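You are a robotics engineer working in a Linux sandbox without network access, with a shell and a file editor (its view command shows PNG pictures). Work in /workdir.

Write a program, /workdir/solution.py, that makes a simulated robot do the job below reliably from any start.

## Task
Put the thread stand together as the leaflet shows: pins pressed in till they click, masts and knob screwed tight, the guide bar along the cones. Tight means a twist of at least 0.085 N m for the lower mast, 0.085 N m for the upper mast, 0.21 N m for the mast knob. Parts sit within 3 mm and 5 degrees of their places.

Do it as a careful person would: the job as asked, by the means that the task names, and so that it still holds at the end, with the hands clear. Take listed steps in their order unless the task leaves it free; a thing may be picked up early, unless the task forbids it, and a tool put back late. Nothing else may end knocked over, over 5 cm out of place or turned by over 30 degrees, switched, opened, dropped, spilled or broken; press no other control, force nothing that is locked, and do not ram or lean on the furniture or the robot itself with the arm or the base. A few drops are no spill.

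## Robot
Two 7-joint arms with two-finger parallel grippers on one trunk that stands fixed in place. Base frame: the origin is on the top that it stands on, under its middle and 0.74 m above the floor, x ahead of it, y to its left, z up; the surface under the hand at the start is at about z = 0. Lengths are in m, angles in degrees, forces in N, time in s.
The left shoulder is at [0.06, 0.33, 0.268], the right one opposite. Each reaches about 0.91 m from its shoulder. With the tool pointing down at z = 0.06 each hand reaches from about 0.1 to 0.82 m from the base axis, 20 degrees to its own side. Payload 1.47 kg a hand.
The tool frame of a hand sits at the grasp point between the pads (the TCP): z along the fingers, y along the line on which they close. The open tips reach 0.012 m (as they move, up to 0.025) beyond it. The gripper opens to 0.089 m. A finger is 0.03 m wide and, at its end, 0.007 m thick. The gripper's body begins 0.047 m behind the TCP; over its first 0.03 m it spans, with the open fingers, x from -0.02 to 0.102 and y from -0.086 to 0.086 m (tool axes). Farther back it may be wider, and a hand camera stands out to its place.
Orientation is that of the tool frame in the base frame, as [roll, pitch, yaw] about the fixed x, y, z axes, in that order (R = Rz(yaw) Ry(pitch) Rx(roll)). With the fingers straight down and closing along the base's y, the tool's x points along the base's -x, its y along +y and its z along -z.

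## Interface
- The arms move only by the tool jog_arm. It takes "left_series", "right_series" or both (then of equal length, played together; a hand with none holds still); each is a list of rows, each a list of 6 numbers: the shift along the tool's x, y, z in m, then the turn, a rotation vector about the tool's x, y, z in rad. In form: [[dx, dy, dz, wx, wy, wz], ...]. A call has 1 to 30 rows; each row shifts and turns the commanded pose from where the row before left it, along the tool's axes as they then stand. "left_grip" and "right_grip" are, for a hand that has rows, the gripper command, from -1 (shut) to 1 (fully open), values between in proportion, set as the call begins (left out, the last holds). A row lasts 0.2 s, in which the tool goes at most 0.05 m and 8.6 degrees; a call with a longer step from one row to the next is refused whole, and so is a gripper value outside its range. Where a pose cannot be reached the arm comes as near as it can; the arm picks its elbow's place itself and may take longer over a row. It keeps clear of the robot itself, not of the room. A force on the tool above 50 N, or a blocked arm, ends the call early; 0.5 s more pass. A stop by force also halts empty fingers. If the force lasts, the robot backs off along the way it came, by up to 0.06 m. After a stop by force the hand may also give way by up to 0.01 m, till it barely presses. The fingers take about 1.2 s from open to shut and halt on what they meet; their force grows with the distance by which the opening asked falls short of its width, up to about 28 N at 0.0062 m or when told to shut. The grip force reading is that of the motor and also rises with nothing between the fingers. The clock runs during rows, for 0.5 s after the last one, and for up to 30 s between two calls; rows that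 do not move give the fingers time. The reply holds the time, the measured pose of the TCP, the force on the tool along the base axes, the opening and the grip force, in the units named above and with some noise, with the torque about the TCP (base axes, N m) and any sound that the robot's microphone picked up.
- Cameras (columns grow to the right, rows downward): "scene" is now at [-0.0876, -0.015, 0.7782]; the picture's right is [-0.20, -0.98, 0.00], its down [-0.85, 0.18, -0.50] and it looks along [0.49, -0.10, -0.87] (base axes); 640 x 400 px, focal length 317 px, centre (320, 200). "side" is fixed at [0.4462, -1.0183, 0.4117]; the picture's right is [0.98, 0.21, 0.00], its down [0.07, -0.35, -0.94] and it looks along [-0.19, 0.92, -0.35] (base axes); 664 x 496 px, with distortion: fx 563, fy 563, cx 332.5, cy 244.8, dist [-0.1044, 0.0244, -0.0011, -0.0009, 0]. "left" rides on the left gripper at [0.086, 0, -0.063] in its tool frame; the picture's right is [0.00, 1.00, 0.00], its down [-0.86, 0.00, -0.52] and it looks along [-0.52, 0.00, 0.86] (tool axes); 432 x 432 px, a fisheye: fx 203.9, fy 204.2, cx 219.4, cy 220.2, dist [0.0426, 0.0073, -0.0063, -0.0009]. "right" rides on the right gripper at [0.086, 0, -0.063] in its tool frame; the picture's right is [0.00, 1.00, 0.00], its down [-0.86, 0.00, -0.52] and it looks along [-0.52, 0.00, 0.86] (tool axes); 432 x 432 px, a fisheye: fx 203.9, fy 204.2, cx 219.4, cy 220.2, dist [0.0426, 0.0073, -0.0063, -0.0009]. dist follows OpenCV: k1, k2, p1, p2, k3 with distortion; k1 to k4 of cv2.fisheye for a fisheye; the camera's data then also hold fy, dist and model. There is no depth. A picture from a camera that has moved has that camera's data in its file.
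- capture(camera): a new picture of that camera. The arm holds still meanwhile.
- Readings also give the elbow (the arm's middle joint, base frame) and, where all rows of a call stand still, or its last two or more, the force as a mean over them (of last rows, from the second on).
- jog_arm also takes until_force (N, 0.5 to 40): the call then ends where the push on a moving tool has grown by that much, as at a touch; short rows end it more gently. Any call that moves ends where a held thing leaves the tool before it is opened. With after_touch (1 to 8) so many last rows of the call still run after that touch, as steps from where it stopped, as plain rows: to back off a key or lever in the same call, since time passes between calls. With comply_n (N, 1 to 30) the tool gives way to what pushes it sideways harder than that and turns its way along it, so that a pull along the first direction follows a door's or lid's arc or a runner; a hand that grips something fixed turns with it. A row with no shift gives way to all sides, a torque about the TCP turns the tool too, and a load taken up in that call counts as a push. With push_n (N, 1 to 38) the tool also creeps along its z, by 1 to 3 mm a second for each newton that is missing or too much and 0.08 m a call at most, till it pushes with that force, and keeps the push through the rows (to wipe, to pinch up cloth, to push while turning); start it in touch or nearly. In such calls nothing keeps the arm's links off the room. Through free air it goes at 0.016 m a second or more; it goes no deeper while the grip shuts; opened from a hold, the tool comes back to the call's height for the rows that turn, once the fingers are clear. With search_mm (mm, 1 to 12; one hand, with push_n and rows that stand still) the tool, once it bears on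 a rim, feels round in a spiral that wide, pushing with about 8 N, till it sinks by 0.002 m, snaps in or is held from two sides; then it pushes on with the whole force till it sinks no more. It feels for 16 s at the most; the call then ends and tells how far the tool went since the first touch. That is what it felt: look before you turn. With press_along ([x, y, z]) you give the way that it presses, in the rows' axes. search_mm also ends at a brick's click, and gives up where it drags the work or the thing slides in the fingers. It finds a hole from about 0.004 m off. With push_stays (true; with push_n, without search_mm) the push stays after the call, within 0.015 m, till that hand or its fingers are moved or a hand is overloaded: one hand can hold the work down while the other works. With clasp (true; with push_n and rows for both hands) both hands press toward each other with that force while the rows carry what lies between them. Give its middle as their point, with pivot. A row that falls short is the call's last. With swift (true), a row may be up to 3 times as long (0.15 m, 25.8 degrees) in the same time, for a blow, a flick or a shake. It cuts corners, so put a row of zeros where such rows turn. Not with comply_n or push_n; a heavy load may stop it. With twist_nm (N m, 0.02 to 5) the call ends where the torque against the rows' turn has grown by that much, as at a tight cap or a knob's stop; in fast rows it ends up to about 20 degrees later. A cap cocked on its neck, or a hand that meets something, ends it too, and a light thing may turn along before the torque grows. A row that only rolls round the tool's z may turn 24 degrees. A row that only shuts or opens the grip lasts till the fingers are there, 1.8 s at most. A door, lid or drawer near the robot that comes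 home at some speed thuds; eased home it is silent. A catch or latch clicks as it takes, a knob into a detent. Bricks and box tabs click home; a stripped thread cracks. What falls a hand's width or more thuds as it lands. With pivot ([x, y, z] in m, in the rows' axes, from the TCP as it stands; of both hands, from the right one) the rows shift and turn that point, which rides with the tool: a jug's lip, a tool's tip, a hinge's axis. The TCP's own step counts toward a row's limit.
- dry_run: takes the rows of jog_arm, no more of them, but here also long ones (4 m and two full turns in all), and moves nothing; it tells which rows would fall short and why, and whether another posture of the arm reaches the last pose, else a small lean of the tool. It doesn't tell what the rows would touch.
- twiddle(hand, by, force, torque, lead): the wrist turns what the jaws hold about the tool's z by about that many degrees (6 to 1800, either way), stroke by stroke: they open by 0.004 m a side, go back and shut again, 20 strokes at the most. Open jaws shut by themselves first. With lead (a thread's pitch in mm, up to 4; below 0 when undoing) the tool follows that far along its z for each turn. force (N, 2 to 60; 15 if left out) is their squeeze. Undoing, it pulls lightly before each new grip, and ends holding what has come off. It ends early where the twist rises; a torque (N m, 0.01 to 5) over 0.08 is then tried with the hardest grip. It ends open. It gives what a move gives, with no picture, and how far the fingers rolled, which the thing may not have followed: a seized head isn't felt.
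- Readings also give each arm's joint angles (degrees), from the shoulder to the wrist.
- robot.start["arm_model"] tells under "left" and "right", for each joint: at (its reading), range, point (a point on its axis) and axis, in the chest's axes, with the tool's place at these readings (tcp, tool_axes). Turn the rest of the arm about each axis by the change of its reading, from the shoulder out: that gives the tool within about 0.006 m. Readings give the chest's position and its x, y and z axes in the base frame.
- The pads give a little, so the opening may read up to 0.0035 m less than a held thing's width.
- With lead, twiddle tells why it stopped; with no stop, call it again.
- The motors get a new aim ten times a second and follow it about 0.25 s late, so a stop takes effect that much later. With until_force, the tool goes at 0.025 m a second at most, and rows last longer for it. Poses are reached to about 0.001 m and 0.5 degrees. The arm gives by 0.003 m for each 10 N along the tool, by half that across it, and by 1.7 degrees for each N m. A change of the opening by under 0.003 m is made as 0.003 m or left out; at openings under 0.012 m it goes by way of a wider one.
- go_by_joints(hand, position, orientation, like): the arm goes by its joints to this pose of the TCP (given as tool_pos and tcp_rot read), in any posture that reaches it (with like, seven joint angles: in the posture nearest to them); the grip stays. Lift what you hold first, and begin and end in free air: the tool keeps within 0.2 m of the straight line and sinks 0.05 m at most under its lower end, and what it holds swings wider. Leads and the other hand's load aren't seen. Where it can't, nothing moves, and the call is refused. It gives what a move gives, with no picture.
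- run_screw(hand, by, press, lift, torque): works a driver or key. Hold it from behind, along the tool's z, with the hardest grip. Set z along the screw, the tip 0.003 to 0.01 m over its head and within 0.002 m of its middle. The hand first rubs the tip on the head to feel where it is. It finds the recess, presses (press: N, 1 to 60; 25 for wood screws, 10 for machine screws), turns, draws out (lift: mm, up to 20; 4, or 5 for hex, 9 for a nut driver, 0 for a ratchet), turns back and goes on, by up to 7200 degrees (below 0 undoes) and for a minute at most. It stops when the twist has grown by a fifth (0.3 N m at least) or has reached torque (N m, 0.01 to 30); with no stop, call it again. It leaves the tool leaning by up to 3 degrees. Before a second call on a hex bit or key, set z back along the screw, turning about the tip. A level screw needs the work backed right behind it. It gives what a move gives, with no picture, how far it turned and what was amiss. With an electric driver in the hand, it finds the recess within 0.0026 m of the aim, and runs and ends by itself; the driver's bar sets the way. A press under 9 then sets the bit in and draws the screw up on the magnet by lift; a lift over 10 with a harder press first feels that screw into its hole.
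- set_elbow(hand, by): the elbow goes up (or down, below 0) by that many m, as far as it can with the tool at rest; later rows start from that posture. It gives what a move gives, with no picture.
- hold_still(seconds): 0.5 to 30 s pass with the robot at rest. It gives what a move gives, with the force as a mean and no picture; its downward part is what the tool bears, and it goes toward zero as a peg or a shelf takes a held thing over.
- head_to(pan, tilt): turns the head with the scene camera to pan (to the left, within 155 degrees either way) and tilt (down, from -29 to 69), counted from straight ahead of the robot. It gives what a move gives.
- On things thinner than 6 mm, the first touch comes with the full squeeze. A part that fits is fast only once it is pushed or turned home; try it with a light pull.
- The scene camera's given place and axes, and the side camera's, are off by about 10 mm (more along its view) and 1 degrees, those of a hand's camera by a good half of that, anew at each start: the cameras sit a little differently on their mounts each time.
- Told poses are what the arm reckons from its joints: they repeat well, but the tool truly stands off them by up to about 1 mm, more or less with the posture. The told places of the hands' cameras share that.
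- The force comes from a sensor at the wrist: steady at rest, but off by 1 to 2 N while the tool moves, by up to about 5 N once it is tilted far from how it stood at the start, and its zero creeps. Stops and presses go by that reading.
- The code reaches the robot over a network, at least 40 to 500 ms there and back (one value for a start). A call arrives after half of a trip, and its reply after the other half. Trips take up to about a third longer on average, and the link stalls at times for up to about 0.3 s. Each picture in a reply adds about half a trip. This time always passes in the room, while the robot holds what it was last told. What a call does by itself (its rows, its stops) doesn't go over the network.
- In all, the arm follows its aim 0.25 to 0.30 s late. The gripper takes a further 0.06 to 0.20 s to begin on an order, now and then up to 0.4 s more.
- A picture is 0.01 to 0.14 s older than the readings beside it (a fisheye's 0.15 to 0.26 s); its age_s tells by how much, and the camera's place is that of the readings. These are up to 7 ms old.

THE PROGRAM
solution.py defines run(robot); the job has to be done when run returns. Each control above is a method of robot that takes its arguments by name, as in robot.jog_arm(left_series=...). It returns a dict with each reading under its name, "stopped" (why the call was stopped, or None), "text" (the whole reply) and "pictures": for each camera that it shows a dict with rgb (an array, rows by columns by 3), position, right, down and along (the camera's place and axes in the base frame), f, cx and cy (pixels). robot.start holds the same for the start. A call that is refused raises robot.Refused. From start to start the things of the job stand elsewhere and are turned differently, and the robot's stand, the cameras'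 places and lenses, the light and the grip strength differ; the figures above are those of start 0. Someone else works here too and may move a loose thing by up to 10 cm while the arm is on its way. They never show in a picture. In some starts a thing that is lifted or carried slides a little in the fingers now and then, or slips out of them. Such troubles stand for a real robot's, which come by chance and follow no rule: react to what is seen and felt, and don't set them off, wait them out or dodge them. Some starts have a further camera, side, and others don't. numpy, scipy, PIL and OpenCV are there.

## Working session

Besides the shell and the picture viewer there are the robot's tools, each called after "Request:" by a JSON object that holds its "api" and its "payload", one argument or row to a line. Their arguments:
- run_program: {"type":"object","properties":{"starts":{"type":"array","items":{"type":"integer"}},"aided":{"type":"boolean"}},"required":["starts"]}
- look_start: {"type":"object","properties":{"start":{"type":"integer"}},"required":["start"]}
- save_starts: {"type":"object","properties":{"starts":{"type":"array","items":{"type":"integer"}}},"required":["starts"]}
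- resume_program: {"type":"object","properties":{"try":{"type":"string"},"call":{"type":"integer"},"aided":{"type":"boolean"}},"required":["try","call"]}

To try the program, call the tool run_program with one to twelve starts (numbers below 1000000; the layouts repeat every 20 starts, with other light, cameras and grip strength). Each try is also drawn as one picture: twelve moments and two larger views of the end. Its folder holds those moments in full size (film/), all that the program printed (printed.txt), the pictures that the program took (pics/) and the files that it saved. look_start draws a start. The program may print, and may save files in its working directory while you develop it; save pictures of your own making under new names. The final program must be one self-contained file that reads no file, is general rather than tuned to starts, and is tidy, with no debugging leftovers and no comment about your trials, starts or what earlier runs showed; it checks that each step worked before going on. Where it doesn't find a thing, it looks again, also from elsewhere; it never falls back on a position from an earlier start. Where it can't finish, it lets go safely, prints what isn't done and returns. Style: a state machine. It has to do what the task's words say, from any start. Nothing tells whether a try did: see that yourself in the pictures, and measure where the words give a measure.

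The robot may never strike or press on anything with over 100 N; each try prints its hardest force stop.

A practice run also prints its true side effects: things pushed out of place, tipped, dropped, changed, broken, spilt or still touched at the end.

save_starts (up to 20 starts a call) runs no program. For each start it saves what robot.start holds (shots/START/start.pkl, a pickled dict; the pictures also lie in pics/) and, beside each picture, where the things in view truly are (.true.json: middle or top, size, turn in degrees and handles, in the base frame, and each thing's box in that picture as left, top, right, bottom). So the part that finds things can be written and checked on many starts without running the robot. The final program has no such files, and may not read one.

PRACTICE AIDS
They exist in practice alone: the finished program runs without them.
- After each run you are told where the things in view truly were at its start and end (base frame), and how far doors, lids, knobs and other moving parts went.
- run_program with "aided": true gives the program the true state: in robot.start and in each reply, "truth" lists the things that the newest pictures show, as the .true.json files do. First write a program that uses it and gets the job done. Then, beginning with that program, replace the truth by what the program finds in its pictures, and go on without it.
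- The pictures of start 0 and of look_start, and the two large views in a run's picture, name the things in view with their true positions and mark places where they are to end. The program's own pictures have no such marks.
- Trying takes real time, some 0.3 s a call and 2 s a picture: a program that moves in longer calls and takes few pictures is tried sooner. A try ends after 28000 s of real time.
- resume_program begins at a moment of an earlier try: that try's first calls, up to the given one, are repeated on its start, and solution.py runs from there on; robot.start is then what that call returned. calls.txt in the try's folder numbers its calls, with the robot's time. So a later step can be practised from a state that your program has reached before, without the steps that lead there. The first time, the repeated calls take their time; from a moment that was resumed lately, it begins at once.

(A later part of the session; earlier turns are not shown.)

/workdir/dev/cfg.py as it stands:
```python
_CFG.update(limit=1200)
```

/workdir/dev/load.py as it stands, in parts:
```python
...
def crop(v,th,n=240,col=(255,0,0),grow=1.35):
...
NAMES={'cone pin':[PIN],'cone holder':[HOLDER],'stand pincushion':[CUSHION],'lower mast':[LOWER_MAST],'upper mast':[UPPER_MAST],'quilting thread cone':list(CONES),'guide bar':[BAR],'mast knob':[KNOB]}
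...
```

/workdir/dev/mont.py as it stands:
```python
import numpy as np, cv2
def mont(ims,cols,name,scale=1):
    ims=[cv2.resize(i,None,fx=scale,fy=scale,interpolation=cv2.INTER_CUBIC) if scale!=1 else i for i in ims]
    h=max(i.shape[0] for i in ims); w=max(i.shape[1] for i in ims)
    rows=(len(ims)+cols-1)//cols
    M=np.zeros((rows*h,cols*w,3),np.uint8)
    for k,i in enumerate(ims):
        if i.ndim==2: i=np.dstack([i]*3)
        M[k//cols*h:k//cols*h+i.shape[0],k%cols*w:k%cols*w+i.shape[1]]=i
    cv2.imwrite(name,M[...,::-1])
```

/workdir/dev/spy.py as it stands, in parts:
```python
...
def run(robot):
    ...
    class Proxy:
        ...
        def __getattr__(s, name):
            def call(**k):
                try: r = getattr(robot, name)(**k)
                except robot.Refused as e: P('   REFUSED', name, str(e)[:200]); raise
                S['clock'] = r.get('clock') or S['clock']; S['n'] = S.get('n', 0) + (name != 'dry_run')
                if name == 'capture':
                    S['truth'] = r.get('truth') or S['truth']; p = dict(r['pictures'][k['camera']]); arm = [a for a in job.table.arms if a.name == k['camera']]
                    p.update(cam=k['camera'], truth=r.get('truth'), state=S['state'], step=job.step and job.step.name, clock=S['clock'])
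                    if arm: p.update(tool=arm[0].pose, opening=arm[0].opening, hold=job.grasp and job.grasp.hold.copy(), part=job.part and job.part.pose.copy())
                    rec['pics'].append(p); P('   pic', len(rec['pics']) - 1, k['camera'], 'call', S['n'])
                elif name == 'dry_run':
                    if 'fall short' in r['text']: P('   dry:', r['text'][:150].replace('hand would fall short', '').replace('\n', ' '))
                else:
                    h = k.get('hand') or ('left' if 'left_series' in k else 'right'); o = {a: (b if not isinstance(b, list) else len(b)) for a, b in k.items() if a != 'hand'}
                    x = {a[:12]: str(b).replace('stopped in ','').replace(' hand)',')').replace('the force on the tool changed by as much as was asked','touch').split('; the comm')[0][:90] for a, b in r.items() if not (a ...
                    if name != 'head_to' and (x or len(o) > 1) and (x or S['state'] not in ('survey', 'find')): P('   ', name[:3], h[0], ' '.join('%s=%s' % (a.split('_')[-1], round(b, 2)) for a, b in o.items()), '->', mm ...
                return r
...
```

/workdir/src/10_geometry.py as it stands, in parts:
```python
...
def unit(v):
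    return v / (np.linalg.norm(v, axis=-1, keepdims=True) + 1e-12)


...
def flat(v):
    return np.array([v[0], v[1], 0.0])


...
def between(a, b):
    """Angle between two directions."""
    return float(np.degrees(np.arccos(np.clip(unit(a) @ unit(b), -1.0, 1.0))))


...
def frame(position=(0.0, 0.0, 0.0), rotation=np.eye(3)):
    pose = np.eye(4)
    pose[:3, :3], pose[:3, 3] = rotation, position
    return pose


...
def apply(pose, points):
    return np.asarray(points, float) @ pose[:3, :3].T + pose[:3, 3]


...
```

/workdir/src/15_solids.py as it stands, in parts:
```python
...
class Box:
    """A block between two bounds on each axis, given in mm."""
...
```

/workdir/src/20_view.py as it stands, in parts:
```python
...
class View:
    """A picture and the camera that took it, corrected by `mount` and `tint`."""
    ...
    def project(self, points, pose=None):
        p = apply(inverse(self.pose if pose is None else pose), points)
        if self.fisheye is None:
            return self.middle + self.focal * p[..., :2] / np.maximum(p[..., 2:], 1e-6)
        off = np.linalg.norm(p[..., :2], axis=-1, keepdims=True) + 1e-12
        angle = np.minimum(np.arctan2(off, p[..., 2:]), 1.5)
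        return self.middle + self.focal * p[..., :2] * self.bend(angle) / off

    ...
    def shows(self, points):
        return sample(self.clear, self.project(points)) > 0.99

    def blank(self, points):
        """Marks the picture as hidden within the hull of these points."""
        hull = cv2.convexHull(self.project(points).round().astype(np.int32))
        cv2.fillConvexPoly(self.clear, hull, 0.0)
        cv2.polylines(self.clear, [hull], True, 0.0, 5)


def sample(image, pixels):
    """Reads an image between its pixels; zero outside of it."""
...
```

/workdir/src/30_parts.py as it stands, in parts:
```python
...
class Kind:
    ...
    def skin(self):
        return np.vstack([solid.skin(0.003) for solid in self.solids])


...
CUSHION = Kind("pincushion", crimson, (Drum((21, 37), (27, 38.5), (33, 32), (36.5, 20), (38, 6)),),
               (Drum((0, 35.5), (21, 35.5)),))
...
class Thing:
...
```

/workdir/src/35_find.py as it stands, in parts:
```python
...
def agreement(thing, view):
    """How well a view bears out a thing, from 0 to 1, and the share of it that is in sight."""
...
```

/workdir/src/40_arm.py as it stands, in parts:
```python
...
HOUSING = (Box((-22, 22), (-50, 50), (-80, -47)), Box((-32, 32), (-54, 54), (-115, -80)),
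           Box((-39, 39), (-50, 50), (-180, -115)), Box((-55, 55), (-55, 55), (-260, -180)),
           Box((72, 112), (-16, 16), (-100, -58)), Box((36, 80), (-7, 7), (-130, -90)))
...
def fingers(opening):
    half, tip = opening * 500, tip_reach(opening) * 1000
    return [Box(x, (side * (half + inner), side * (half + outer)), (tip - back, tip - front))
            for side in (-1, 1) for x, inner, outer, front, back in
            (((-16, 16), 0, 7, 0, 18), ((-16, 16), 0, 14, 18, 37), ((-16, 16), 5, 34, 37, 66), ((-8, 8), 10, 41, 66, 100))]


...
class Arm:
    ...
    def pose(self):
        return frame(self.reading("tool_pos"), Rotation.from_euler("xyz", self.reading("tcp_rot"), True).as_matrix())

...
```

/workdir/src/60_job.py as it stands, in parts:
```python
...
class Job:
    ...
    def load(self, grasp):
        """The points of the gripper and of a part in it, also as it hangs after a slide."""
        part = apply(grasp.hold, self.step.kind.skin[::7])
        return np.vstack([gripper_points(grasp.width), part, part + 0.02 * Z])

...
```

```bash
cd /workdir; sed -n '/NEXT  call/,$p' runs/014_start10/log.txt | grep -v "pic \|dry:" | cut -c1-230 | head -75
```

```text
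 114.7 NEXT  call 46
 114.7 PLAN left pin call 46
 114.7   plan left lean 0 slant 0 roll -35->-33 w 8.0 cost 0.00 cpu 1.3
 114.7 PICK left pin call 46
 151.0     jog l series=20 grip=-0.42 -> [362.0, 196.4, 150.5] F [0.1, -0.1, 0.4] w 0.0258 q7 -26.3  
 151.0    fit: pin 0.84 at [360.9, 198.1, 52.5] tilt 0 ERR [-0.1, 1.1, -0.5] truetilt 0 moved [-0.3, 1.3, 0.0]
 151.0    fit: pin 0.83 at [361.0, 198.0, 52.5] tilt 0 ERR [-0.0, 1.0, -0.5] truetilt 0 moved [-0.3, 0.9, 0.0]
 157.3     jog l force=6.0 series=19 -> [361.2, 197.8, 53.3] F [-0.1, 0.0, 0.5] w 0.0258 q7 -31.7  
 158.9     jog l series=1 grip=-1.0 -> [361.4, 197.7, 53.5] F [0.0, -0.2, 0.4] w 0.0082 q7 -31.7  
 159.9 CARRY left pin call 52
 163.5    fit: pin 0.22 at [233.6, 72.7, 65.7] tilt 0 ERR [-0.4, -0.3, -36.3] truetilt 0 moved [0.1, -0.2, -0.3]
 163.5 FIT left pin call 54
 167.3     jog l force=2.0 series=12 -> [235.0, 71.7, 63.4] F [0.1, 0.2, 0.5] w 0.0082 q7 -30.8 {'stopped': 'row 12 (left): touch'} foot 20.1
 167.3 FASTEN left pin call 55
 172.6     jog l mm=5 n=38 along=3 series=5 -> [234.7, 73.1, 47.9] F [0.0, -0.4, 0.8] w 0.0082 q7 -31.4 {'stopped': 'row 5 (left): it sank and bears again, or is held from two sides', 'the left too': '[-0.0005, 0.0013, -0.0156]', 
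 172.6 CHECK left pin call 56
 174.2     jog l series=1 grip=-0.42 -> [234.6, 73.2, 47.8] F [-0.1, 0.1, 0.3] w 0.0255 q7 -31.4  foot 4.5
 176.1    fit: pin 0.53 at [234.3, 73.3, 52.9] tilt 0 ERR [0.3, 0.3, 1.9] truetilt 0 moved [-0.2, 0.2, 2.4]
 176.1 NEXT left pin call 59
 176.1 PLAN middle pin call 59
 176.1   plan left lean 0 slant 0 roll 43->49 w 8.0 cost 0.00 cpu 1.4
 176.1 PICK middle pin call 59
 183.0     jog l series=20 grip=-0.42 -> [359.4, 261.7, 149.8] F [-0.2, 0.1, 0.1] w 0.0255 q7 46.2  
 183.0    fit: pin 0.88 at [357.6, 261.2, 52.5] tilt 0 ERR [-1.4, -0.8, -0.5] truetilt 0 moved [-1.7, -1.0, 0.0]
 183.0    fit: pin 0.87 at [358.2, 261.6, 52.5] tilt 0 ERR [-0.8, -0.4, -0.5] truetilt 0 moved [-1.0, -0.6, 0.0]
 189.3     jog l force=6.0 series=19 -> [358.5, 261.9, 54.3] F [-0.1, -0.3, 0.0] w 0.0255 q7 45.2  
 190.9     jog l series=1 grip=-1.0 -> [358.4, 262.0, 54.3] F [-0.1, -0.2, 0.2] w 0.0082 q7 45.2  
 191.9 CARRY middle pin call 65
 196.1    fit: pin 0.15 at [236.6, -11.5, 64.0] tilt 0 ERR [-1.4, 0.5, -38.0] truetilt 0 moved [-0.1, -0.0, 0.1]
 196.1 FIT middle pin call 67
 200.0     jog l force=2.0 series=12 -> [236.7, -11.9, 62.8] F [-0.6, 0.6, 0.1] w 0.0082 q7 49.6 {'stopped': 'row 12 (left): touch'} foot 18.5
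 200.0 FASTEN middle pin call 68
 206.5     jog l mm=5 n=38 along=3 series=5 -> [236.7, -11.6, 47.7] F [-0.4, 0.6, 0.3] w 0.0082 q7 51.8 {'stopped': 'row 5 (left): it sank and bears again, or is held from two sides', 'the left too': '[-0.0002, 0.0001, -0.0132]', 
 206.5 CHECK middle pin call 69
 207.9     jog l series=1 grip=-0.42 -> [236.7, -11.6, 47.6] F [-0.1, 0.0, 0.2] w 0.0255 q7 51.8  foot 3.3
 209.7    fit: pin 0.86 at [236.8, -11.5, 51.8] tilt 0 ERR [-0.2, 0.5, 0.8] truetilt 0 moved [-0.1, 0.3, 1.3]
 209.7 NEXT middle pin call 72
 209.7 PLAN right pin call 72
 209.7   plan left lean 0 slant 0 roll 0->-6 w 8.0 cost 0.00 cpu 1.4
 209.7 PICK right pin call 72
 215.2     jog l series=13 grip=-0.42 -> [357.5, 327.8, 150.0] F [-0.2, -0.2, 0.2] w 0.0255 q7 9.4  
 215.2    fit: pin 0.80 at [355.9, 327.2, 52.5] tilt 0 ERR [-1.1, 0.2, -0.5] truetilt 0 moved [-1.4, -0.2, 0.0]
 215.2    fit: pin 0.80 at [356.2, 327.2, 52.5] tilt 0 ERR [-0.8, 0.2, -0.5] truetilt 0 moved [-1.0, -0.1, 0.0]
 221.4     jog l force=6.0 series=19 -> [355.9, 327.2, 53.4] F [-0.1, 0.0, 0.2] w 0.0255 q7 7.6  
 223.2     jog l series=1 grip=-1.0 -> [355.8, 327.2, 53.4] F [0.0, 0.1, 0.1] w 0.0082 q7 7.6  
 224.2 CARRY right pin call 78
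 229.1    fit: pin 0.15 at [240.1, -97.1, 66.8] tilt 0 ERR [0.1, 0.9, -37.2] truetilt 0 moved [0.1, -0.3, -0.5]
 229.1 FIT right pin call 80
 233.1     jog l force=2.0 series=13 -> [239.6, -96.2, 62.3] F [-0.4, 0.4, 0.2] w 0.0082 q7 -2.8 {'stopped': 'row 13 (left): touch'} foot 18.9
 233.1 FASTEN right pin call 81
 237.1     jog l mm=5 n=38 along=3 series=5 -> [239.3, -95.9, 47.7] F [-0.3, 0.3, 0.5] w 0.0082 q7 -2.5 {'stopped': 'row 5 (left): the force on the tool passed its limit at 50 N (the readings are from after ', 'the left too': '[-0
 237.1   SETBACK stopped in row 5 (left hand): the force on the tool passed its limit at 50 N (the readings are from after the stop); the commanded pose is now the measured one
 237.1 RECOVER right pin call 82
 238.3     jog l series=1 -> [239.6, -95.5, 77.3] F [0.0, 0.1, -0.4] w 0.0082 q7 -3.6 {'heard': 'pop', 'stops so far': '1, the hardest at 50 N'} foot 33.9
 238.3 CARRY right pin call 83
 241.1     jog l series=10 -> [238.8, -97.2, 104.0] F [0.0, 0.1, -0.4] w 0.0082 q7 -3.2 {'stops so far': '1, the hardest at 50 N'} foot 60.6
 241.1    fit: pin 0.19 at [239.1, -97.3, 68.0] tilt 0 ERR [0.1, 0.7, -39.0] truetilt 1 moved [-0.1, 0.1, 0.9]
 241.1 FIT right pin call 85
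 244.8     jog l force=2.0 series=12 -> [238.7, -96.7, 60.4] F [0.0, 0.2, -0.3] w 0.0082 q7 -1.7 {'stops so far': '1, the hardest at 50 N'} foot 17.0
 244.8 FASTEN right pin call 86
 252.5     jog l mm=5 n=38 along=3 series=5 -> [237.3, -94.9, 47.7] F [-0.4, 0.2, 0.7] w 0.0082 q7 -1.1 {'stopped': 'row 5 (left): it sank and bears again, or is held from two sides', 'the left too': '[-0.002, 0.0024, -0.0121]', '
 252.5 CHECK right pin call 87
 253.9     jog l series=1 grip=-0.42 -> [237.3, -94.9, 47.6] F [0.0, 0.0, 0.3] w 0.0255 q7 -1.1 {'stops so far': '1, the hardest at 50 N'} foot 4.2
 255.7     jog l series=5 -> [237.4, -95.3, 143.5] F [0.0, 0.0, 0.0] w 0.0255 q7 -4.5 {'stops so far': '1, the hardest at 50 N'} 
 255.7    fit: pin 0.50 at [237.9, -96.8, 53.6] tilt 0 ERR [0.9, -0.8, 2.6] truetilt 0 moved [-1.5, -0.1, 3.1]
 255.7   SETBACK the part is not in its place
 255.7 RECOVER right pin call 90
 257.3     jog l series=2 -> [238.0, -95.8, 184.0] F [0.2, 0.3, -0.2] w 0.0255 q7 -5.5 {'stops so far': '1, the hardest at 50 N'} 
 257.3 FIND right pin call 91
 262.8     jog l series=17 grip=1.0 -> [239.3, -96.8, 163.9] F [0.0, 0.0, -0.1] w 0.0887 q7 -99.2 {'stops so far': '1, the hardest at 50 N'} 
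 267.9     jog l series=18 grip=1.0 -> [238.9, -96.8, 165.2] F [-0.1, 0.1, 0.0] w 0.0887 q7 1.2 {'stops so far': '1, the hardest at 50 N'} 
 273.0     jog l series=18 grip=1.0 -> [238.7, -96.9, 164.9] F [0.3, 0.0, -0.2] w 0.0887 q7 101.0 {'stops so far': '1, the hardest at 50 N'} 
 284.3     jog l series=10 grip=1.0 -> [346.6, 114.3, 165.4] F [0.1, -0.2, -0.3] w 0.0887 q7 101.0 {'stops so far': '1, the hardest at 50 N'} 
 289.4     jog l series=18 grip=1.0 -> [346.6, 114.7, 165.1] F [0.1, 0.1, 0.1] w 0.0887 q7 5.3 {'stops so far': '1, the hardest at 50 N'} 
 294.4     jog l series=18 grip=1.0 -> [346.1, 114.6, 165.0] F [-0.2, -0.1, 0.2] w 0.0887 q7 -90.7 {'stops so far': '1, the hardest at 50 N'} 
```

```bash
cd /workdir && sed -i "s/'stopped in'))/'stopped in', 'stops so'))/" dev/spy.py; cat > dev/lg.sh <<'E'
#!/bin/bash
# lg.sh RUN FROM_PATTERN N : compact log
sed -n "/$2/,\$p" /workdir/runs/$1/log.txt | grep -v "pic \|dry:\|grip=1.0" | sed "s/, 'stops so far': '[^']*'//; s/{'stops so far': '[^']*'}//; s/series=/r/; s/ q7 [-0-9.]*//; s/  */ /g; s/'//g; s/, /,/g; s/it sank and bears again,or is held from two sides/sank/" | cut -c1-${4:-170} | head -${3:-60}
E
chmod +x dev/lg.sh; dev/lg.sh 014_start10 "294.4" 62
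```

```text
 294.4 found pin 0.66 at [237.1,-96.4,52.5] tilt 0 ERR [0.1,-0.4,1.5] truetilt 0
 294.4 PLAN right pin call 103
 294.4 plan left lean 0 slant 0 roll 38->38 w 8.0 cost 0.00 cpu 0.1
 294.4 PICK right pin call 103
 308.3 jog l r19 grip=-0.42 -> [237.5,-96.0,149.5] F [0.0,0.1,-0.3] w 0.0265 
 308.3 fit: pin 0.87 at [237.4,-95.6,52.5] tilt 0 ERR [0.4,0.4,1.5] truetilt 0 moved [0.2,0.8,-0.0]
 308.3 fit: pin 0.88 at [237.4,-95.6,52.5] tilt 0 ERR [0.4,0.4,1.5] truetilt 0 moved [-0.1,0.1,-0.0]
 309.9 jog l r1 -> [237.8,-96.3,128.5] F [0.2,-0.1,0.2] w 0.0265 
 314.5 jog l force=6.0 r19 -> [238.0,-96.1,53.2] F [0.1,-0.1,-0.1] w 0.0265 
 316.2 jog l r1 grip=-1.0 -> [237.9,-96.2,53.2] F [-0.1,-0.5,0.1] w 0.0082 
 316.2 FASTEN right pin call 108
 325.9 jog l mm=5 n=38 along=3 r5 -> [237.0,-96.2,49.6] F [0.6,-3.6,-1.2] w 0.0082 {stopped: row 5 (left): sank,the left too: [-0.0009,0.0001,-0.0037]} foot 6.4
 325.9 CHECK right pin call 109
 327.4 jog l r1 grip=-0.42 -> [237.7,-96.3,52.7] F [0.2,-0.2,-0.2] w 0.0255 foot 9.5
 329.2 jog l r5 -> [234.5,-96.2,149.2] F [0.1,-0.2,0.0] w 0.0255 
 329.2 fit: pin 0.84 at [238.5,-96.6,55.3] tilt 1 ERR [1.5,-0.6,4.3] truetilt 1 moved [-0.9,0.1,4.8]
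 329.2 SETBACK the part is not in its place
 329.2 RECOVER right pin call 112
 330.6 jog l r1 -> [234.2,-96.7,189.4] F [0.0,0.3,-0.1] w 0.0255 
 330.6 FIND right pin call 113
 345.3 found pin 0.64 at [236.7,-95.7,52.5] tilt 0 ERR [-0.3,0.3,1.5] truetilt 1
 345.3 PLAN right pin call 119
 345.3 plan left lean 0 slant 0 roll -51->-51 w 8.0 cost 0.00 cpu 0.1
 345.3 PICK right pin call 119
 358.0 jog l r11 grip=-0.42 -> [237.1,-95.9,150.3] F [0.3,0.1,0.1] w 0.0258 
 358.0 fit: pin 0.47 at [237.0,-95.2,52.5] tilt 0 ERR [-0.0,0.8,1.5] truetilt 1 moved [0.2,0.4,-0.0]
 358.0 fit: pin 0.47 at [236.9,-95.3,52.5] tilt 0 ERR [-0.1,0.7,1.5] truetilt 1 moved [0.2,0.3,-0.0]
 359.7 jog l r1 -> [237.1,-95.1,127.4] F [0.4,-0.1,0.0] w 0.0258 
 364.2 jog l force=6.0 r18 -> [237.2,-94.6,53.6] F [0.2,0.0,-0.1] w 0.0258 
 365.8 jog l r1 grip=-1.0 -> [237.3,-94.8,53.8] F [0.4,-0.3,-0.1] w 0.0082 
 365.8 FASTEN right pin call 124
 383.2 jog l mm=5 n=38 along=3 r5 -> [237.2,-94.5,53.6] F [1.3,-0.6,8.2] w 0.0082 {the left too: [-0.0002,0.0004,-0.0002]} foot 10.0
 383.2 SETBACK the pin did not click
 383.2 RECOVER right pin call 125
 384.3 jog l r1 -> [235.6,-92.2,78.8] F [0.1,0.0,0.0] w 0.0082 {heard: pop} foot 35.2
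 385.4 jog l r1 -> [238.1,-94.2,83.3] F [0.0,-0.1,-0.2] w 0.0082 foot 39.7
 385.4 CARRY right pin call 127
 388.1 jog l r9 -> [239.0,-97.0,103.6] F [0.0,-0.1,-0.1] w 0.0082 foot 60.0
 388.1 fit: pin 0.15 at [238.8,-97.8,64.6] tilt 0 ERR [-0.2,0.2,-36.4] truetilt 0 moved [-0.0,-0.1,0.1]
 388.1 FIT right pin call 129
 391.8 jog l force=2.0 r12 -> [239.4,-96.5,65.3] F [0.1,-0.3,0.4] w 0.0082 {stopped: row 12 (left): touch} foot 21.7
 391.8 FASTEN right pin call 130
 407.6 jog l mm=5 n=38 along=3 r5 -> [233.6,-93.0,47.8] F [0.8,0.0,0.6] w 0.0082 {stopped: row 5 (left): sank,the left too: [-0.0062,0.0039,-0.0176],heard: snap} foot 4.2
 407.6 CHECK right pin call 131
 409.2 jog l r1 grip=-0.42 -> [233.6,-93.0,47.7] F [0.3,-0.2,0.3] w 0.0255 foot 4.1
 411.0 jog l r5 -> [234.7,-92.0,143.9] F [0.0,0.1,0.0] w 0.0255 
 411.0 fit: pin 0.28 at [239.8,-97.1,50.3] tilt 0 ERR [6.8,-4.1,-0.7] truetilt 0 moved [0.5,-0.3,-0.2]
 411.0 SETBACK the part is not in its place
 411.0 RECOVER right pin call 134
 412.5 jog l r1 -> [234.8,-91.4,183.8] F [0.1,-0.3,0.1] w 0.0255 
 412.5 FIND right pin call 135
 426.9 found pin 0.69 at [233.4,-93.4,52.5] tilt 0 ERR [0.4,-0.4,1.5] truetilt 0
 426.9 PLAN right pin call 141
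 426.9 plan left lean 0 slant 0 roll 68->69 w 8.0 cost 0.00 cpu 1.2
 426.9 PICK right pin call 141
 439.9 jog l r9 grip=-0.42 -> [232.9,-93.1,149.7] F [0.4,0.0,0.2] w 0.0255 
 439.9 fit: pin 0.79 at [233.4,-93.2,52.5] tilt 0 ERR [0.4,-0.2,1.5] truetilt 0 moved [0.0,0.2,-0.0]
 439.9 fit: pin 0.79 at [233.4,-93.2,52.5] tilt 0 ERR [0.4,-0.2,1.5] truetilt 0 moved [0.0,0.1,-0.0]
 441.5 jog l r1 -> [234.2,-93.5,128.4] F [0.4,-0.1,0.4] w 0.0255 
 446.1 jog l force=6.0 r19 -> [232.8,-93.7,53.2] F [0.3,-0.1,0.3] w 0.0255 
 447.8 jog l r1 grip=-1.0 -> [232.7,-93.4,53.1] F [0.1,0.7,0.3] w 0.0082 
 448.8 jog l r1 -> [232.6,-93.4,72.9] F [0.3,0.2,-0.7] w 0.0082 {heard: pop} foot 29.7
```

```bash
cd /workdir && dev/lg.sh 014_start13 "PLAN left holder" 200 | grep -v "^ *[0-9.]* \(PICK\|CHECK\|NEXT\|FIT\|CARRY\|RECOVER\)" | sed -n '1,13p;34,100p'
```

```text
 305.0 PLAN left holder call 118
 305.0 plan right lean 0 slant 0 roll 21->14 w 37.9 cost 0.12 cpu 2.4
 310.7 jog r r12 grip=0.26 -> [215.6,92.8,95.4] F [0.1,0.3,0.2] w 0.0557 
 310.7 fit: holder 0.84 at [215.3,92.6,25.8] tilt 0 ERR [0.3,-0.4,-0.2] truetilt 0 moved [-1.0,-0.0,0.0]
 310.7 fit: holder 0.84 at [215.3,92.6,25.8] tilt 0 ERR [0.3,-0.4,-0.2] truetilt 0 moved [-0.6,-0.0,0.0]
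 312.2 jog r r1 -> [215.5,92.5,73.3] F [0.0,-0.6,0.1] w 0.0557 
 314.6 jog r force=6.0 r9 -> [216.3,92.7,47.1] F [-0.1,0.2,0.2] w 0.0557 
 316.2 jog r r1 grip=-1.0 -> [216.2,92.6,47.1] F [-0.1,0.2,0.5] w 0.0376 
 317.1 jog r r1 -> [216.0,92.2,66.7] F [-0.1,0.2,-0.1] w 0.0376 foot 27.6
 319.7 jog r r10 -> [229.8,-17.2,171.7] F [0.1,0.1,0.0] w 0.0376 foot 132.6
 319.7 fit: holder 0.80 at [229.3,-16.8,150.4] tilt 0 ERR [-0.7,-0.8,0.4] truetilt 0 moved [0.6,0.1,0.1]
 323.2 jog r force=3.0 r13 -> [229.8,-16.6,124.3] F [-0.1,0.1,0.1] w 0.0376 foot 85.3
 327.1 jog r force=6.0 r17 -> [229.3,-16.8,62.3] F [-1.4,0.6,0.4] w 0.0376 {stopped: row 17 (right): touch} foot 23.3
 368.1 jog r r18 -> [229.9,-575.4,331.0] F [0.0,0.2,0.2] w 0.0557 
 368.9 jog r r1 -> [232.6,-575.1,330.1] F [-0.2,0.2,0.2] w 0.0557 
 368.9 plan left lean 20 slant 20 roll 15->88 w 38.4 cost 0.88 cpu 6.9
 373.2 jog l r13 grip=0.27 -> [184.2,332.4,89.4] F [-0.8,0.4,0.0] w 0.0563 
 373.2 fit: holder 0.72 at [168.2,329.6,17.8] tilt 0 ERR [0.2,-0.4,-0.2] truetilt 0 moved [3.3,1.1,-0.0]
 373.2 fit: holder 0.74 at [167.8,329.5,17.7] tilt 0 ERR [-0.2,-0.5,-0.3] truetilt 0 moved [2.2,0.7,-0.0]
 374.5 jog l r1 -> [180.8,333.1,68.4] F [-0.6,0.1,-0.3] w 0.0563 
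 377.1 jog l force=6.0 r10 -> [170.6,330.8,38.9] F [-0.5,0.3,-0.1] w 0.0563 
 378.5 jog l r1 grip=-1.0 -> [170.5,330.9,38.7] F [-0.6,0.2,0.3] w 0.0355 
 379.3 jog l r1 -> [169.9,330.6,58.5] F [-0.6,0.2,-0.7] w 0.0355 foot 19.6
 384.2 jog l r21 -> [236.6,-186.1,172.0] F [-0.5,0.0,-0.4] w 0.0355 foot 133.1
 384.2 fit: holder 0.74 at [234.4,-187.5,151.3] tilt 0 ERR [-0.6,-0.5,0.3] truetilt 0 moved [-0.2,-0.3,-1.4]
 387.9 jog l force=3.0 r14 -> [235.8,-185.2,123.1] F [-1.4,0.1,-0.7] w 0.0352 foot 84.7
 391.9 jog l force=6.0 r17 -> [234.9,-185.7,61.8] F [-3.6,-1.9,0.5] w 0.0352 {stopped: row 17 (left): touch} foot 23.4
 393.3 jog l r1 grip=0.27 -> [236.4,-185.8,62.3] F [-0.7,0.2,-0.4] w 0.0563 foot 23.9
 394.8 jog l r4 -> [253.5,-180.6,113.3] F [-0.4,0.0,-0.3] w 0.0563 
 394.8 fit: holder 0.92 at [232.9,-186.8,41.5] tilt 0 ERR [-0.1,-0.8,0.5] truetilt 1 moved [-0.7,0.1,1.7]
 394.8 PLAN pincushion call 159
 394.8 plan left lean 0 slant 0 roll 43->36 w 38.5 cost 0.07 cpu 0.9
 399.2 jog l r13 grip=0.27 -> [305.6,96.8,97.0] F [-0.1,0.4,0.0] w 0.0563 
 399.2 fit: pincushion 0.20 at [304.1,95.9,27.0] tilt 0 ERR [0.1,-1.1,-0.0] truetilt 0 moved [-1.2,-0.6,-0.0]
 399.2 SETBACK the part is not where it was
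 400.3 jog l r2 -> [305.1,96.8,137.7] F [-0.5,0.1,-0.1] w 0.0563 
 400.3 FIND pincushion call 162
 412.3 found pincushion 0.57 at [304.2,100.9,26.3] tilt 54 ERR [0.2,3.9,-0.7] truetilt 0
 412.3 PLAN pincushion call 168
 412.3 plan left lean 20 slant 34 roll -53->-40 w 38.5 cost 1.08 cpu 0.6
 417.8 jog l r13 grip=0.27 -> [297.6,58.8,84.0] F [0.1,-0.7,0.7] w 0.0563 
 417.8 fit: pincushion 0.25 at [303.5,98.0,26.3] tilt 54 ERR [-0.5,1.0,-0.7] truetilt 0 moved [-0.8,-2.9,-0.0]
 417.8 SETBACK the part is not where it was
 419.0 jog l r2 -> [294.1,36.0,117.1] F [0.4,-0.9,0.5] w 0.0563 
 419.0 FIND pincushion call 171
 431.0 found pincushion 0.56 at [304.4,96.7,27.0] tilt 0 ERR [0.4,-0.3,-0.0] truetilt 0
 431.0 PLAN pincushion call 177
 431.0 plan left lean 0 slant 0 roll 34->36 w 38.4 cost 0.07 cpu 1.9
 437.8 jog l r14 grip=0.27 -> [303.9,96.5,97.3] F [-0.4,0.2,0.1] w 0.0563 
 437.8 fit: pincushion 0.19 at [304.1,95.7,27.0] tilt 0 ERR [0.1,-1.3,-0.0] truetilt 0 moved [-0.3,-1.0,-0.0]
 437.8 SETBACK the part is not where it was
 439.0 jog l r2 -> [304.4,96.7,138.2] F [-0.6,0.3,-0.1] w 0.0563 
 439.0 FIND pincushion call 180
 475.4 found pincushion 0.57 at [307.2,100.5,30.3] tilt 61 ERR [3.2,3.5,3.3] truetilt 0
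 475.4 PLAN pincushion call 198
 475.4 plan left lean 20 slant 41 roll 99->98 w 38.5 cost 1.32 cpu 0.6
 484.3 jog l r30 grip=0.27 -> [277.5,61.2,81.2] F [-0.1,0.0,0.5] w 0.0563 
 485.3 jog l r2 -> [277.5,61.1,81.7] F [0.0,-0.1,0.6] w 0.0563 
 485.3 fit: pincushion 0.59 at [307.1,99.7,30.3] tilt 61 ERR [3.1,2.7,3.3] truetilt 0 moved [-0.1,-0.9,-0.0]
 485.3 fit: pincushion 0.48 at [306.5,98.0,28.9] tilt 36 ERR [2.5,1.0,1.9] truetilt 0 moved [0.1,-0.2,-0.0]
 487.0 jog l r4 -> [294.0,84.5,75.7] F [-0.3,-0.1,0.2] w 0.0563 
 489.6 jog l force=6.0 r10 -> [299.5,92.3,43.8] F [-0.2,0.0,0.2] w 0.0563 
 491.1 jog l r1 grip=-1.0 -> [299.5,92.3,43.8] F [-0.3,0.0,0.4] w 0.0381 
 491.9 jog l r1 -> [299.1,92.9,64.1] F [0.0,-0.3,-0.3] w 0.0381 foot 33.9
 495.7 jog l r16 -> [308.9,-179.3,104.3] F [-1.0,0.2,-0.8] w 0.0381 foot 68.0
 495.7 fit: pincushion 0.37 at [308.7,-180.7,88.9] tilt 0 ERR [3.7,0.3,1.9] truetilt 36 moved [0.6,0.5,1.9]
 499.1 jog l force=3.0 r14 -> [309.5,-179.8,62.6] F [-0.8,0.1,-0.2] w 0.0381 {stopped: row 13 (left): touch} foot 26.3
 516.3 jog l mm=5 n=9 along=3 r5 -> [310.6,-177.3,61.9] F [-5.3,3.7,10.0] w 0.0381 {the left too: [0.0009,0.0028,-0.0008]} foot 25.6
 517.4 jog l force=6.0 r5 -> [311.3,-177.5,62.0] F [-0.5,1.0,0.1] w 0.0381 {stopped: row 3 (left): touch} foot 25.7
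 517.4 SETBACK the part does not go on
 518.4 jog l r1 -> [310.8,-177.2,91.8] F [-0.7,0.4,-1.1] w 0.0381 foot 55.5
 519.6 jog l r3 -> [309.3,-179.4,104.5] F [-0.8,0.3,-0.7] w 0.0381 foot 68.2
 519.6 fit: pincushion 0.33 at [308.9,-181.0,89.1] tilt 0 ERR [2.9,1.0,1.1] truetilt 40 moved [0.3,0.2,2.0]
 523.0 jog l force=3.0 r13 -> [309.3,-180.0,61.7] F [-0.5,0.2,-0.3] w 0.0381 {stopped: row 13 (left): touch} foot 25.4
 540.2 jog l mm=5 n=9 along=3 r5 -> [310.6,-180.8,60.6] F [3.1,3.8,7.5] w 0.0381 {the left too: [0.0012,-0.0005,-0.0013]} foot 24.3
 541.6 jog l force=6.0 r4 -> [309.8,-181.3,60.5] F [-1.4,0.8,0.4] w 0.0381 {stopped: row 4 (left): touch} foot 24.2
 541.6 SETBACK the part does not go on
 542.6 jog l r1 -> [310.5,-180.7,90.5] F [-0.7,0.5,-0.9] w 0.0381 foot 54.2
 543.8 jog l r3 -> [308.7,-179.5,104.0] F [-1.0,0.2,-0.9] w 0.0381 foot 67.7
 543.8 fit: pincushion 0.32 at [308.9,-180.8,90.5] tilt 0 ERR [3.9,1.2,1.5] truetilt 47 moved [0.4,0.2,1.9]
```

```bash
cd /workdir && dev/lg.sh 014_start5 "PLAN right holder" 22;  dev/lg.sh 014_start16 "NEXT right holder" 22; grep "pincushion 0" runs/014_start16/log.txt | head -3
```

```text
 270.2 PLAN right holder call 109
 284.9 plan left lean 20 slant 20 roll 14->88 w 38.5 cost 0.90 cpu 6.8
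 284.9 PICK right holder call 112
 290.7 jog l r21 grip=0.27 -> [104.3,196.2,90.7] F [-0.4,0.2,0.1] w 0.0563 
 290.7 fit: holder 0.67 at [93.6,215.4,17.8] tilt 0 ERR [-0.4,0.4,-0.2] truetilt 0 moved [0.4,0.5,0.0]
 290.7 fit: holder 0.66 at [93.6,215.3,17.8] tilt 0 ERR [-0.4,0.3,-0.2] truetilt 0 moved [0.1,0.2,0.0]
 294.7 jog l force=6.0 r10 -> [94.4,213.9,38.7] F [-0.1,0.0,0.2] w 0.0563 
 296.3 jog l r1 grip=-1.0 -> [94.4,213.9,38.6] F [-0.2,0.0,0.5] w 0.0365 
 297.2 CARRY right holder call 118
 298.8 jog l r19 -> [101.2,197.2,191.6] F [-0.5,0.0,-0.1] w 0.0 {stopped: row 5 (left): the held thing left the tool,heard: thud} foot 152.9
 298.8 SETBACK stopped in row 5 (left hand): the held thing left the tool; the commanded pose is now the measured one
 298.8 RECOVER right holder call 119
 298.8 FIND right holder call 119
 313.1 found holder 0.66 at [76.4,176.4,19.9] tilt 103 ERR [0.4,-0.6,0.9] truetilt 103
 313.1 PLAN right holder call 125
 313.1 SETBACK there is no way to take the holder
 313.1 RECOVER right holder call 125
 318.6 FIND right holder call 126
 358.8 found holder 0.56 at [76.3,176.8,19.6] tilt 102 ERR [0.3,-0.2,0.6] truetilt 103
 358.8 PLAN right holder call 144
 358.8 SETBACK there is no way to take the holder
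 358.8 RECOVER right holder call 144
 329.6 NEXT right holder call 122
 329.6 FIND pincushion call 122
 495.8 found pincushion 0.57 at [345.8,374.9,25.2] tilt 96 ERR [1.8,0.9,-1.8] truetilt 0
 495.8 PLAN pincushion call 188
 495.8 plan left lean 62 slant 45 roll 179->-67 w 32.5 cost 7.26 cpu 5.1
 495.8 PICK pincushion call 188
 508.2 jog l r19 grip=0.27 -> [308.0,337.3,74.0] F [0.0,0.0,0.0] w 0.0563 
 508.2 fit: pincushion 0.36 at [340.6,372.9,25.2] tilt 96 ERR [-3.4,-1.1,-1.8] truetilt 0 moved [-5.2,-2.1,-0.0]
 508.2 SETBACK the part is not where it was
 508.2 RECOVER pincushion call 190
 509.8 FIND pincushion call 191
 524.9 found pincushion 0.63 at [346.2,374.7,24.1] tilt 102 ERR [2.2,0.7,-2.9] truetilt 0
 524.9 PLAN pincushion call 197
 524.9 SETBACK there is no way to take the pincushion
 524.9 RECOVER pincushion call 197
 531.2 FIND pincushion call 198
 543.7 found pincushion 0.63 at [346.2,374.8,24.5] tilt 103 ERR [2.2,0.8,-2.5] truetilt 0
 543.7 PLAN pincushion call 204
 543.7 SETBACK there is no way to take the pincushion
 543.7 RECOVER pincushion call 204
 550.0 FIND pincushion call 205
 619.6 found pincushion 0.63 at [346.2,374.4,24.1] tilt 103 ERR [2.2,0.4,-2.9] truetilt 0
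 109.9    pincushion 0.59 at [342.0, 371.2, 25.7] tilt 46 ERR [-2.0, -2.8, -1.3] truetilt 0
 495.8   found pincushion 0.57 at [345.8, 374.9, 25.2] tilt 96 ERR [1.8, 0.9, -1.8] truetilt 0
 508.2    fit: pincushion 0.36 at [340.6, 372.9, 25.2] tilt 96 ERR [-3.4, -1.1, -1.8] truetilt 0 moved [-5.2, -2.1, -0.0]
```

```bash
cd /workdir && cat >> dev/load.py <<'E'
_R={}
def rec(run):
    if run not in _R: _R[run]=pickle.load(open(f'/workdir/runs/{run}/rec.pkl','rb'))
    return _R[run]
def view(R,i):
    p=R['pics'][i]; b,m,t=R['cal'][p['cam']]; v=View(p,m,t)
    for box in fingers(p['opening']) + [HOUSING[0], Box((-22, 22), (-70, 70), (-80, -50))]:
        v.blank(apply(p['tool'], box.skin(0.02)))
    return v
def true_thing(p,kind,near=None):
    nm=[k for k,v in NAMES.items() if kind in v][0]; c=[t for t in p['truth'] if t['name']==nm]
    if not c: return None
    t=min(c,key=lambda t:np.linalg.norm(np.array(t['centre'])-near)) if near is not None else c[0]
    return Thing(kind,frame(np.array(t['centre'])-kind.middle))
E
cat > /tmp/v2.py <<'E'
exec(open('/workdir/dev/load.py').read())
ims=[]
for run in ('014_start13','014_start16'):
    R=rec(run); n=0
    for i,p in enumerate(R['pics']):
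        if p['step']=='pincushion' and p['state'] in('pick','find') and n<4:
            th=true_thing(p,CUSHION)
            if th is None: continue
            v=view(R,i)
            if not v.shows(th.centre): continue
            ims.append(crop(v,th,300,(0,255,0))); n+=1; print(run,i,p['state'],agreement(th,v), sample(v.warmth,v.project(th.centre+Z*.018)),sample(v.yellowness,v.project(th.centre+Z*.018)),sample(v.light,v.project(th.centre+Z*.018)))
print([t for t in p['truth'] if 'cush' in t['name']])
mont(ims,4,'/tmp/a.png')
E
python3 /tmp/v2.py
```

```text
014_start13 49 pick (0.3474741280078888, 1.0) 1.046986 -0.112254925 4.46728
014_start13 50 find (0.5860958099365234, 1.0) 1.051531 -0.10761142 4.6431475
014_start13 51 find (0.48084747791290283, 1.0) 1.220415 -0.09857346 4.071758
014_start13 52 find (0.6468420028686523, 1.0) 1.0587631 -0.10035578 4.548926
014_start16 37 find (0.4564432203769684, 1.0) 1.1945543 -0.12294281 4.1577463
014_start16 38 find (0.4348524510860443, 1.0) 1.0822309 -0.12770472 4.5735927
014_start16 39 find (0.6613677740097046, 1.0) 1.0653211 -0.15307501 4.550139
014_start16 40 find (0.730008065700531, 1.0) 0.99766517 -0.1422412 4.6795025
[{'name': 'stand pincushion', 'centre': [0.344, 0.374, 0.027], 'size': [0.039, 0.039, 0.038], 'yaw': -147.0, 'tilt': 0, 'foot_top_z': [0.008, 0.047]}]
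```

View /tmp/a.png

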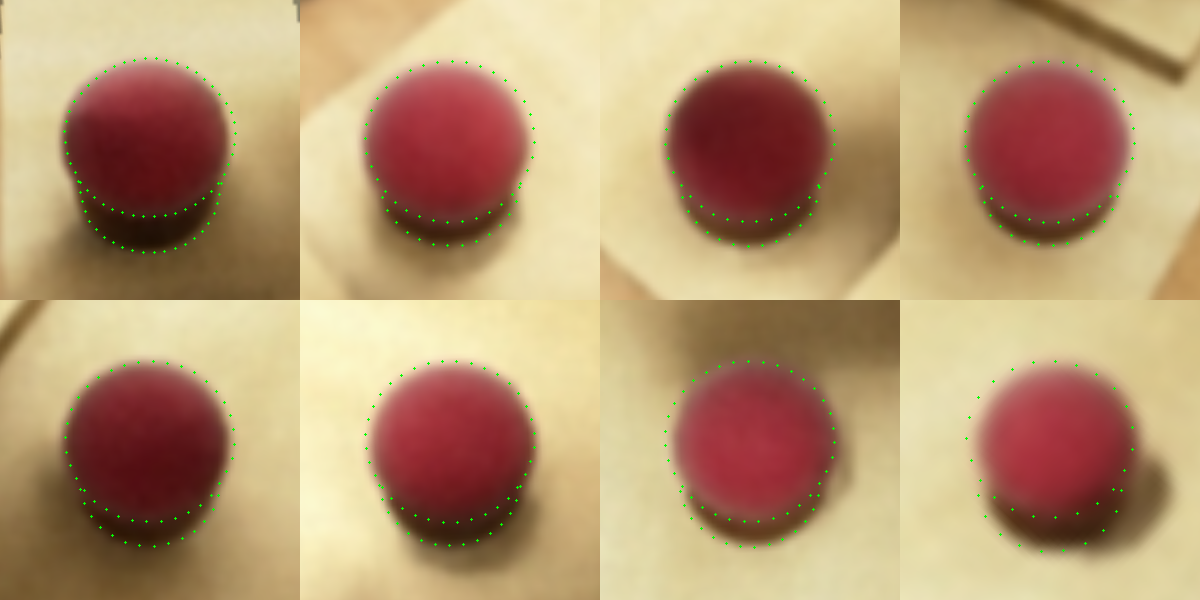

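```bash
cd /workdir && cat > /tmp/v2.py <<'E'
exec(open('/workdir/dev/load.py').read())
ims=[]
R=rec('014_start13')
for i,p in enumerate(R['pics']):
    if p['step']=='pincushion' and p['state'] in('carry','check') and len(ims)<3:
        th=true_thing(p,CUSHION); v=view(R,i); ims.append(crop(v,th,300,(0,255,0))); 
c=[]
for run in ('014_start13','014_start16','014_start5','014_start10'):
    R=rec(run)
    for i,p in enumerate(R['pics']):
        if p['cam']=='scene' or p['step']=='pincushion': continue
        th=true_thing(p,CUSHION)
        if th is None: continue
        v=view(R,i)
        if not v.shows(apply(th.pose,CUSHION.corners)).all(): continue
        d=v.eye-th.centre; c.append((between(d,Z)-150*np.linalg.norm(d),run,i,between(d,Z),np.linalg.norm(d)))
for _,run,i,a,d in sorted(c)[::-1][:5]:
    R=rec(run); ims.append(crop(view(R,i),true_thing(R['pics'][i],CUSHION),300,(0,255,0))); print(run,i,a,d)
mont(ims,4,'/tmp/a.png')
E
python3 /tmp/v2.py
```

```text
014_start16 34 68.98268653276827 0.2653278008209316
014_start5 31 71.71954788119608 0.3432543157888675
014_start13 40 43.406492767605975 0.18008773330958638
014_start13 43 41.18049860086058 0.17154567517950306
014_start16 36 73.601334914546 0.4242071163876611
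```

View /tmp/a.png

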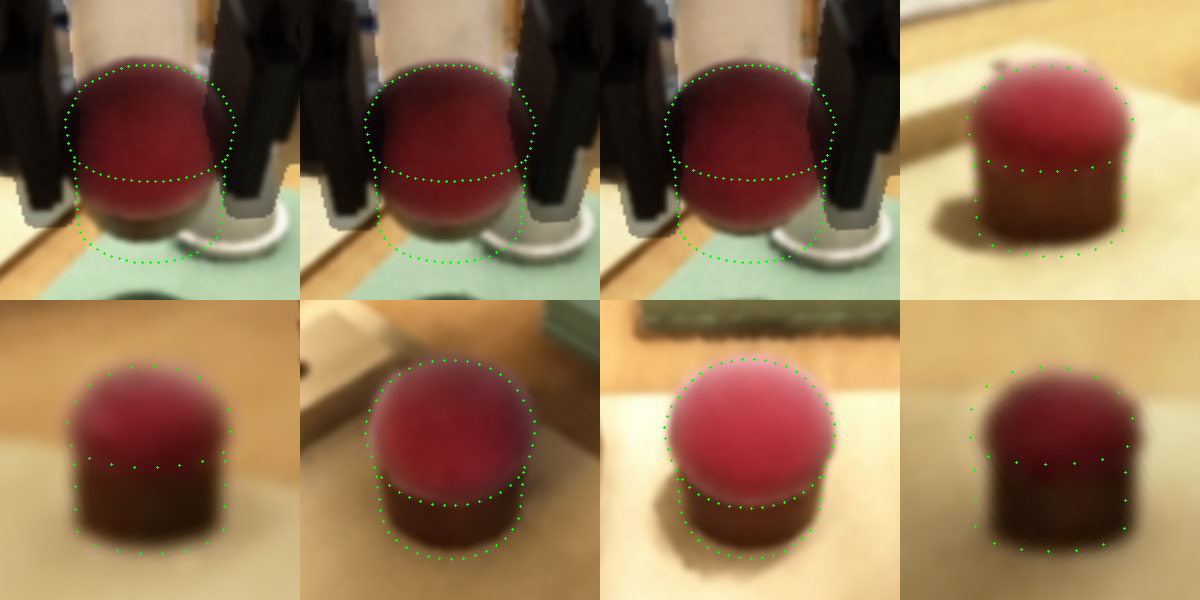

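```bash
cd /workdir && cat > /tmp/v2.py <<'E'
exec(open('/workdir/dev/load.py').read())
def line(v,th):
    e=unit(flat(v.eye-th.centre)); 
    P=[th.pose[:3,3]+e*.0175+Z*z for z in (.004,.01,.016)]+[th.pose[:3,3]+e*.0185+Z*.024,th.pose[:3,3]+e*.015+Z*.033,th.pose[:3,3]+Z*.038,th.pose[:3,3]-e*.012+Z*.035, th.pose[:3,3]+e*.024]
    px=v.project(np.array(P))
    return ' | '.join('%.2f %.2f %.1f'%(a,b,c) for a,b,c in zip(sample(v.warmth,px),sample(v.yellowness,px),sample(v.light,px)))
print('foot4 | foot10 | foot16 | cap side | cap sh | top | far | ground')
for run,i in (('014_start13',49),('014_start13',51),('014_start13',40),('014_start13',43),('014_start16',34),('014_start16',37),('014_start16',38),('014_start5',31),('014_start5',16),('014_start10',16),('014_start10',15),('013_start3',16)):
    R=rec(run); v=view(R,i); th=true_thing(R['pics'][i],CUSHION)
    if th: print(line(v,th))
E
python3 /tmp/v2.py
```

```text
foot4 | foot10 | foot16 | cap side | cap sh | top | far | ground
0.49 0.86 3.5 | 0.54 0.59 3.4 | 0.62 0.43 3.5 | 0.78 0.14 4.0 | 1.41 -0.10 3.9 | 1.03 -0.10 4.5 | 0.37 0.06 5.1 | 0.24 0.55 4.6
0.37 0.52 4.5 | 0.50 0.51 4.3 | 0.57 0.29 4.4 | 0.69 0.14 4.4 | 1.32 -0.12 4.1 | 1.20 -0.09 4.1 | 0.56 0.16 4.7 | 0.11 0.31 5.3
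0.47 0.66 4.1 | 0.66 0.60 3.8 | 0.66 0.61 3.9 | 0.81 0.13 4.2 | 1.32 -0.15 4.2 | 1.04 -0.05 4.2 | 0.54 0.04 4.6 | 0.26 0.49 4.9
0.45 0.61 4.3 | 0.65 0.61 4.0 | 0.64 0.61 4.1 | 0.76 0.19 4.5 | 1.30 -0.15 4.5 | 0.86 -0.11 4.9 | 0.39 -0.02 5.3 | 0.13 0.27 5.4
0.48 0.62 4.0 | 0.66 0.72 4.0 | 0.67 0.71 4.1 | 1.39 0.14 3.9 | 1.24 -0.16 4.5 | 0.48 0.01 5.1 | 0.40 0.03 5.1 | 0.07 0.30 5.5
0.51 0.83 3.8 | 0.61 0.72 3.7 | 0.60 0.36 3.9 | 0.72 0.19 4.0 | 1.32 -0.09 3.8 | 1.17 -0.11 4.2 | 0.56 0.06 4.8 | 0.26 0.57 4.6
0.39 0.65 4.0 | 0.51 0.61 3.9 | 0.60 0.36 3.9 | 0.74 0.22 4.0 | 1.24 -0.05 4.2 | 1.08 -0.13 4.6 | 0.50 0.05 5.0 | 0.18 0.37 5.0
0.45 0.73 3.8 | 0.54 0.57 3.7 | 0.70 0.59 3.7 | 1.34 -0.02 3.8 | 1.19 -0.13 4.3 | 0.43 0.16 4.9 | 0.41 0.18 5.0 | 0.15 0.32 5.2
0.43 0.62 4.2 | 0.62 0.69 3.9 | 0.63 0.32 4.2 | 0.78 0.05 4.4 | 1.26 -0.20 4.4 | 1.01 -0.12 4.5 | 0.37 0.13 5.0 | 0.17 0.35 5.2
0.27 0.32 4.9 | 0.36 0.29 4.8 | 0.45 0.20 4.7 | 0.49 0.15 4.7 | 1.01 -0.12 4.6 | 1.14 -0.16 4.5 | 0.77 -0.00 4.6 | 0.13 0.31 5.3
0.32 0.48 4.2 | 0.50 0.52 3.9 | 0.60 0.33 4.0 | 0.75 0.15 4.1 | 1.24 -0.15 4.2 | 1.05 -0.14 4.6 | 0.45 0.06 5.0 | 0.13 0.29 5.3
0.35 0.12 4.9 | 0.38 0.11 4.9 | 0.43 0.08 4.9 | 0.35 0.12 4.9 | 0.89 -0.09 4.5 | 1.14 -0.15 4.4 | 0.99 -0.10 4.2 | 0.13 0.29 5.2
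```

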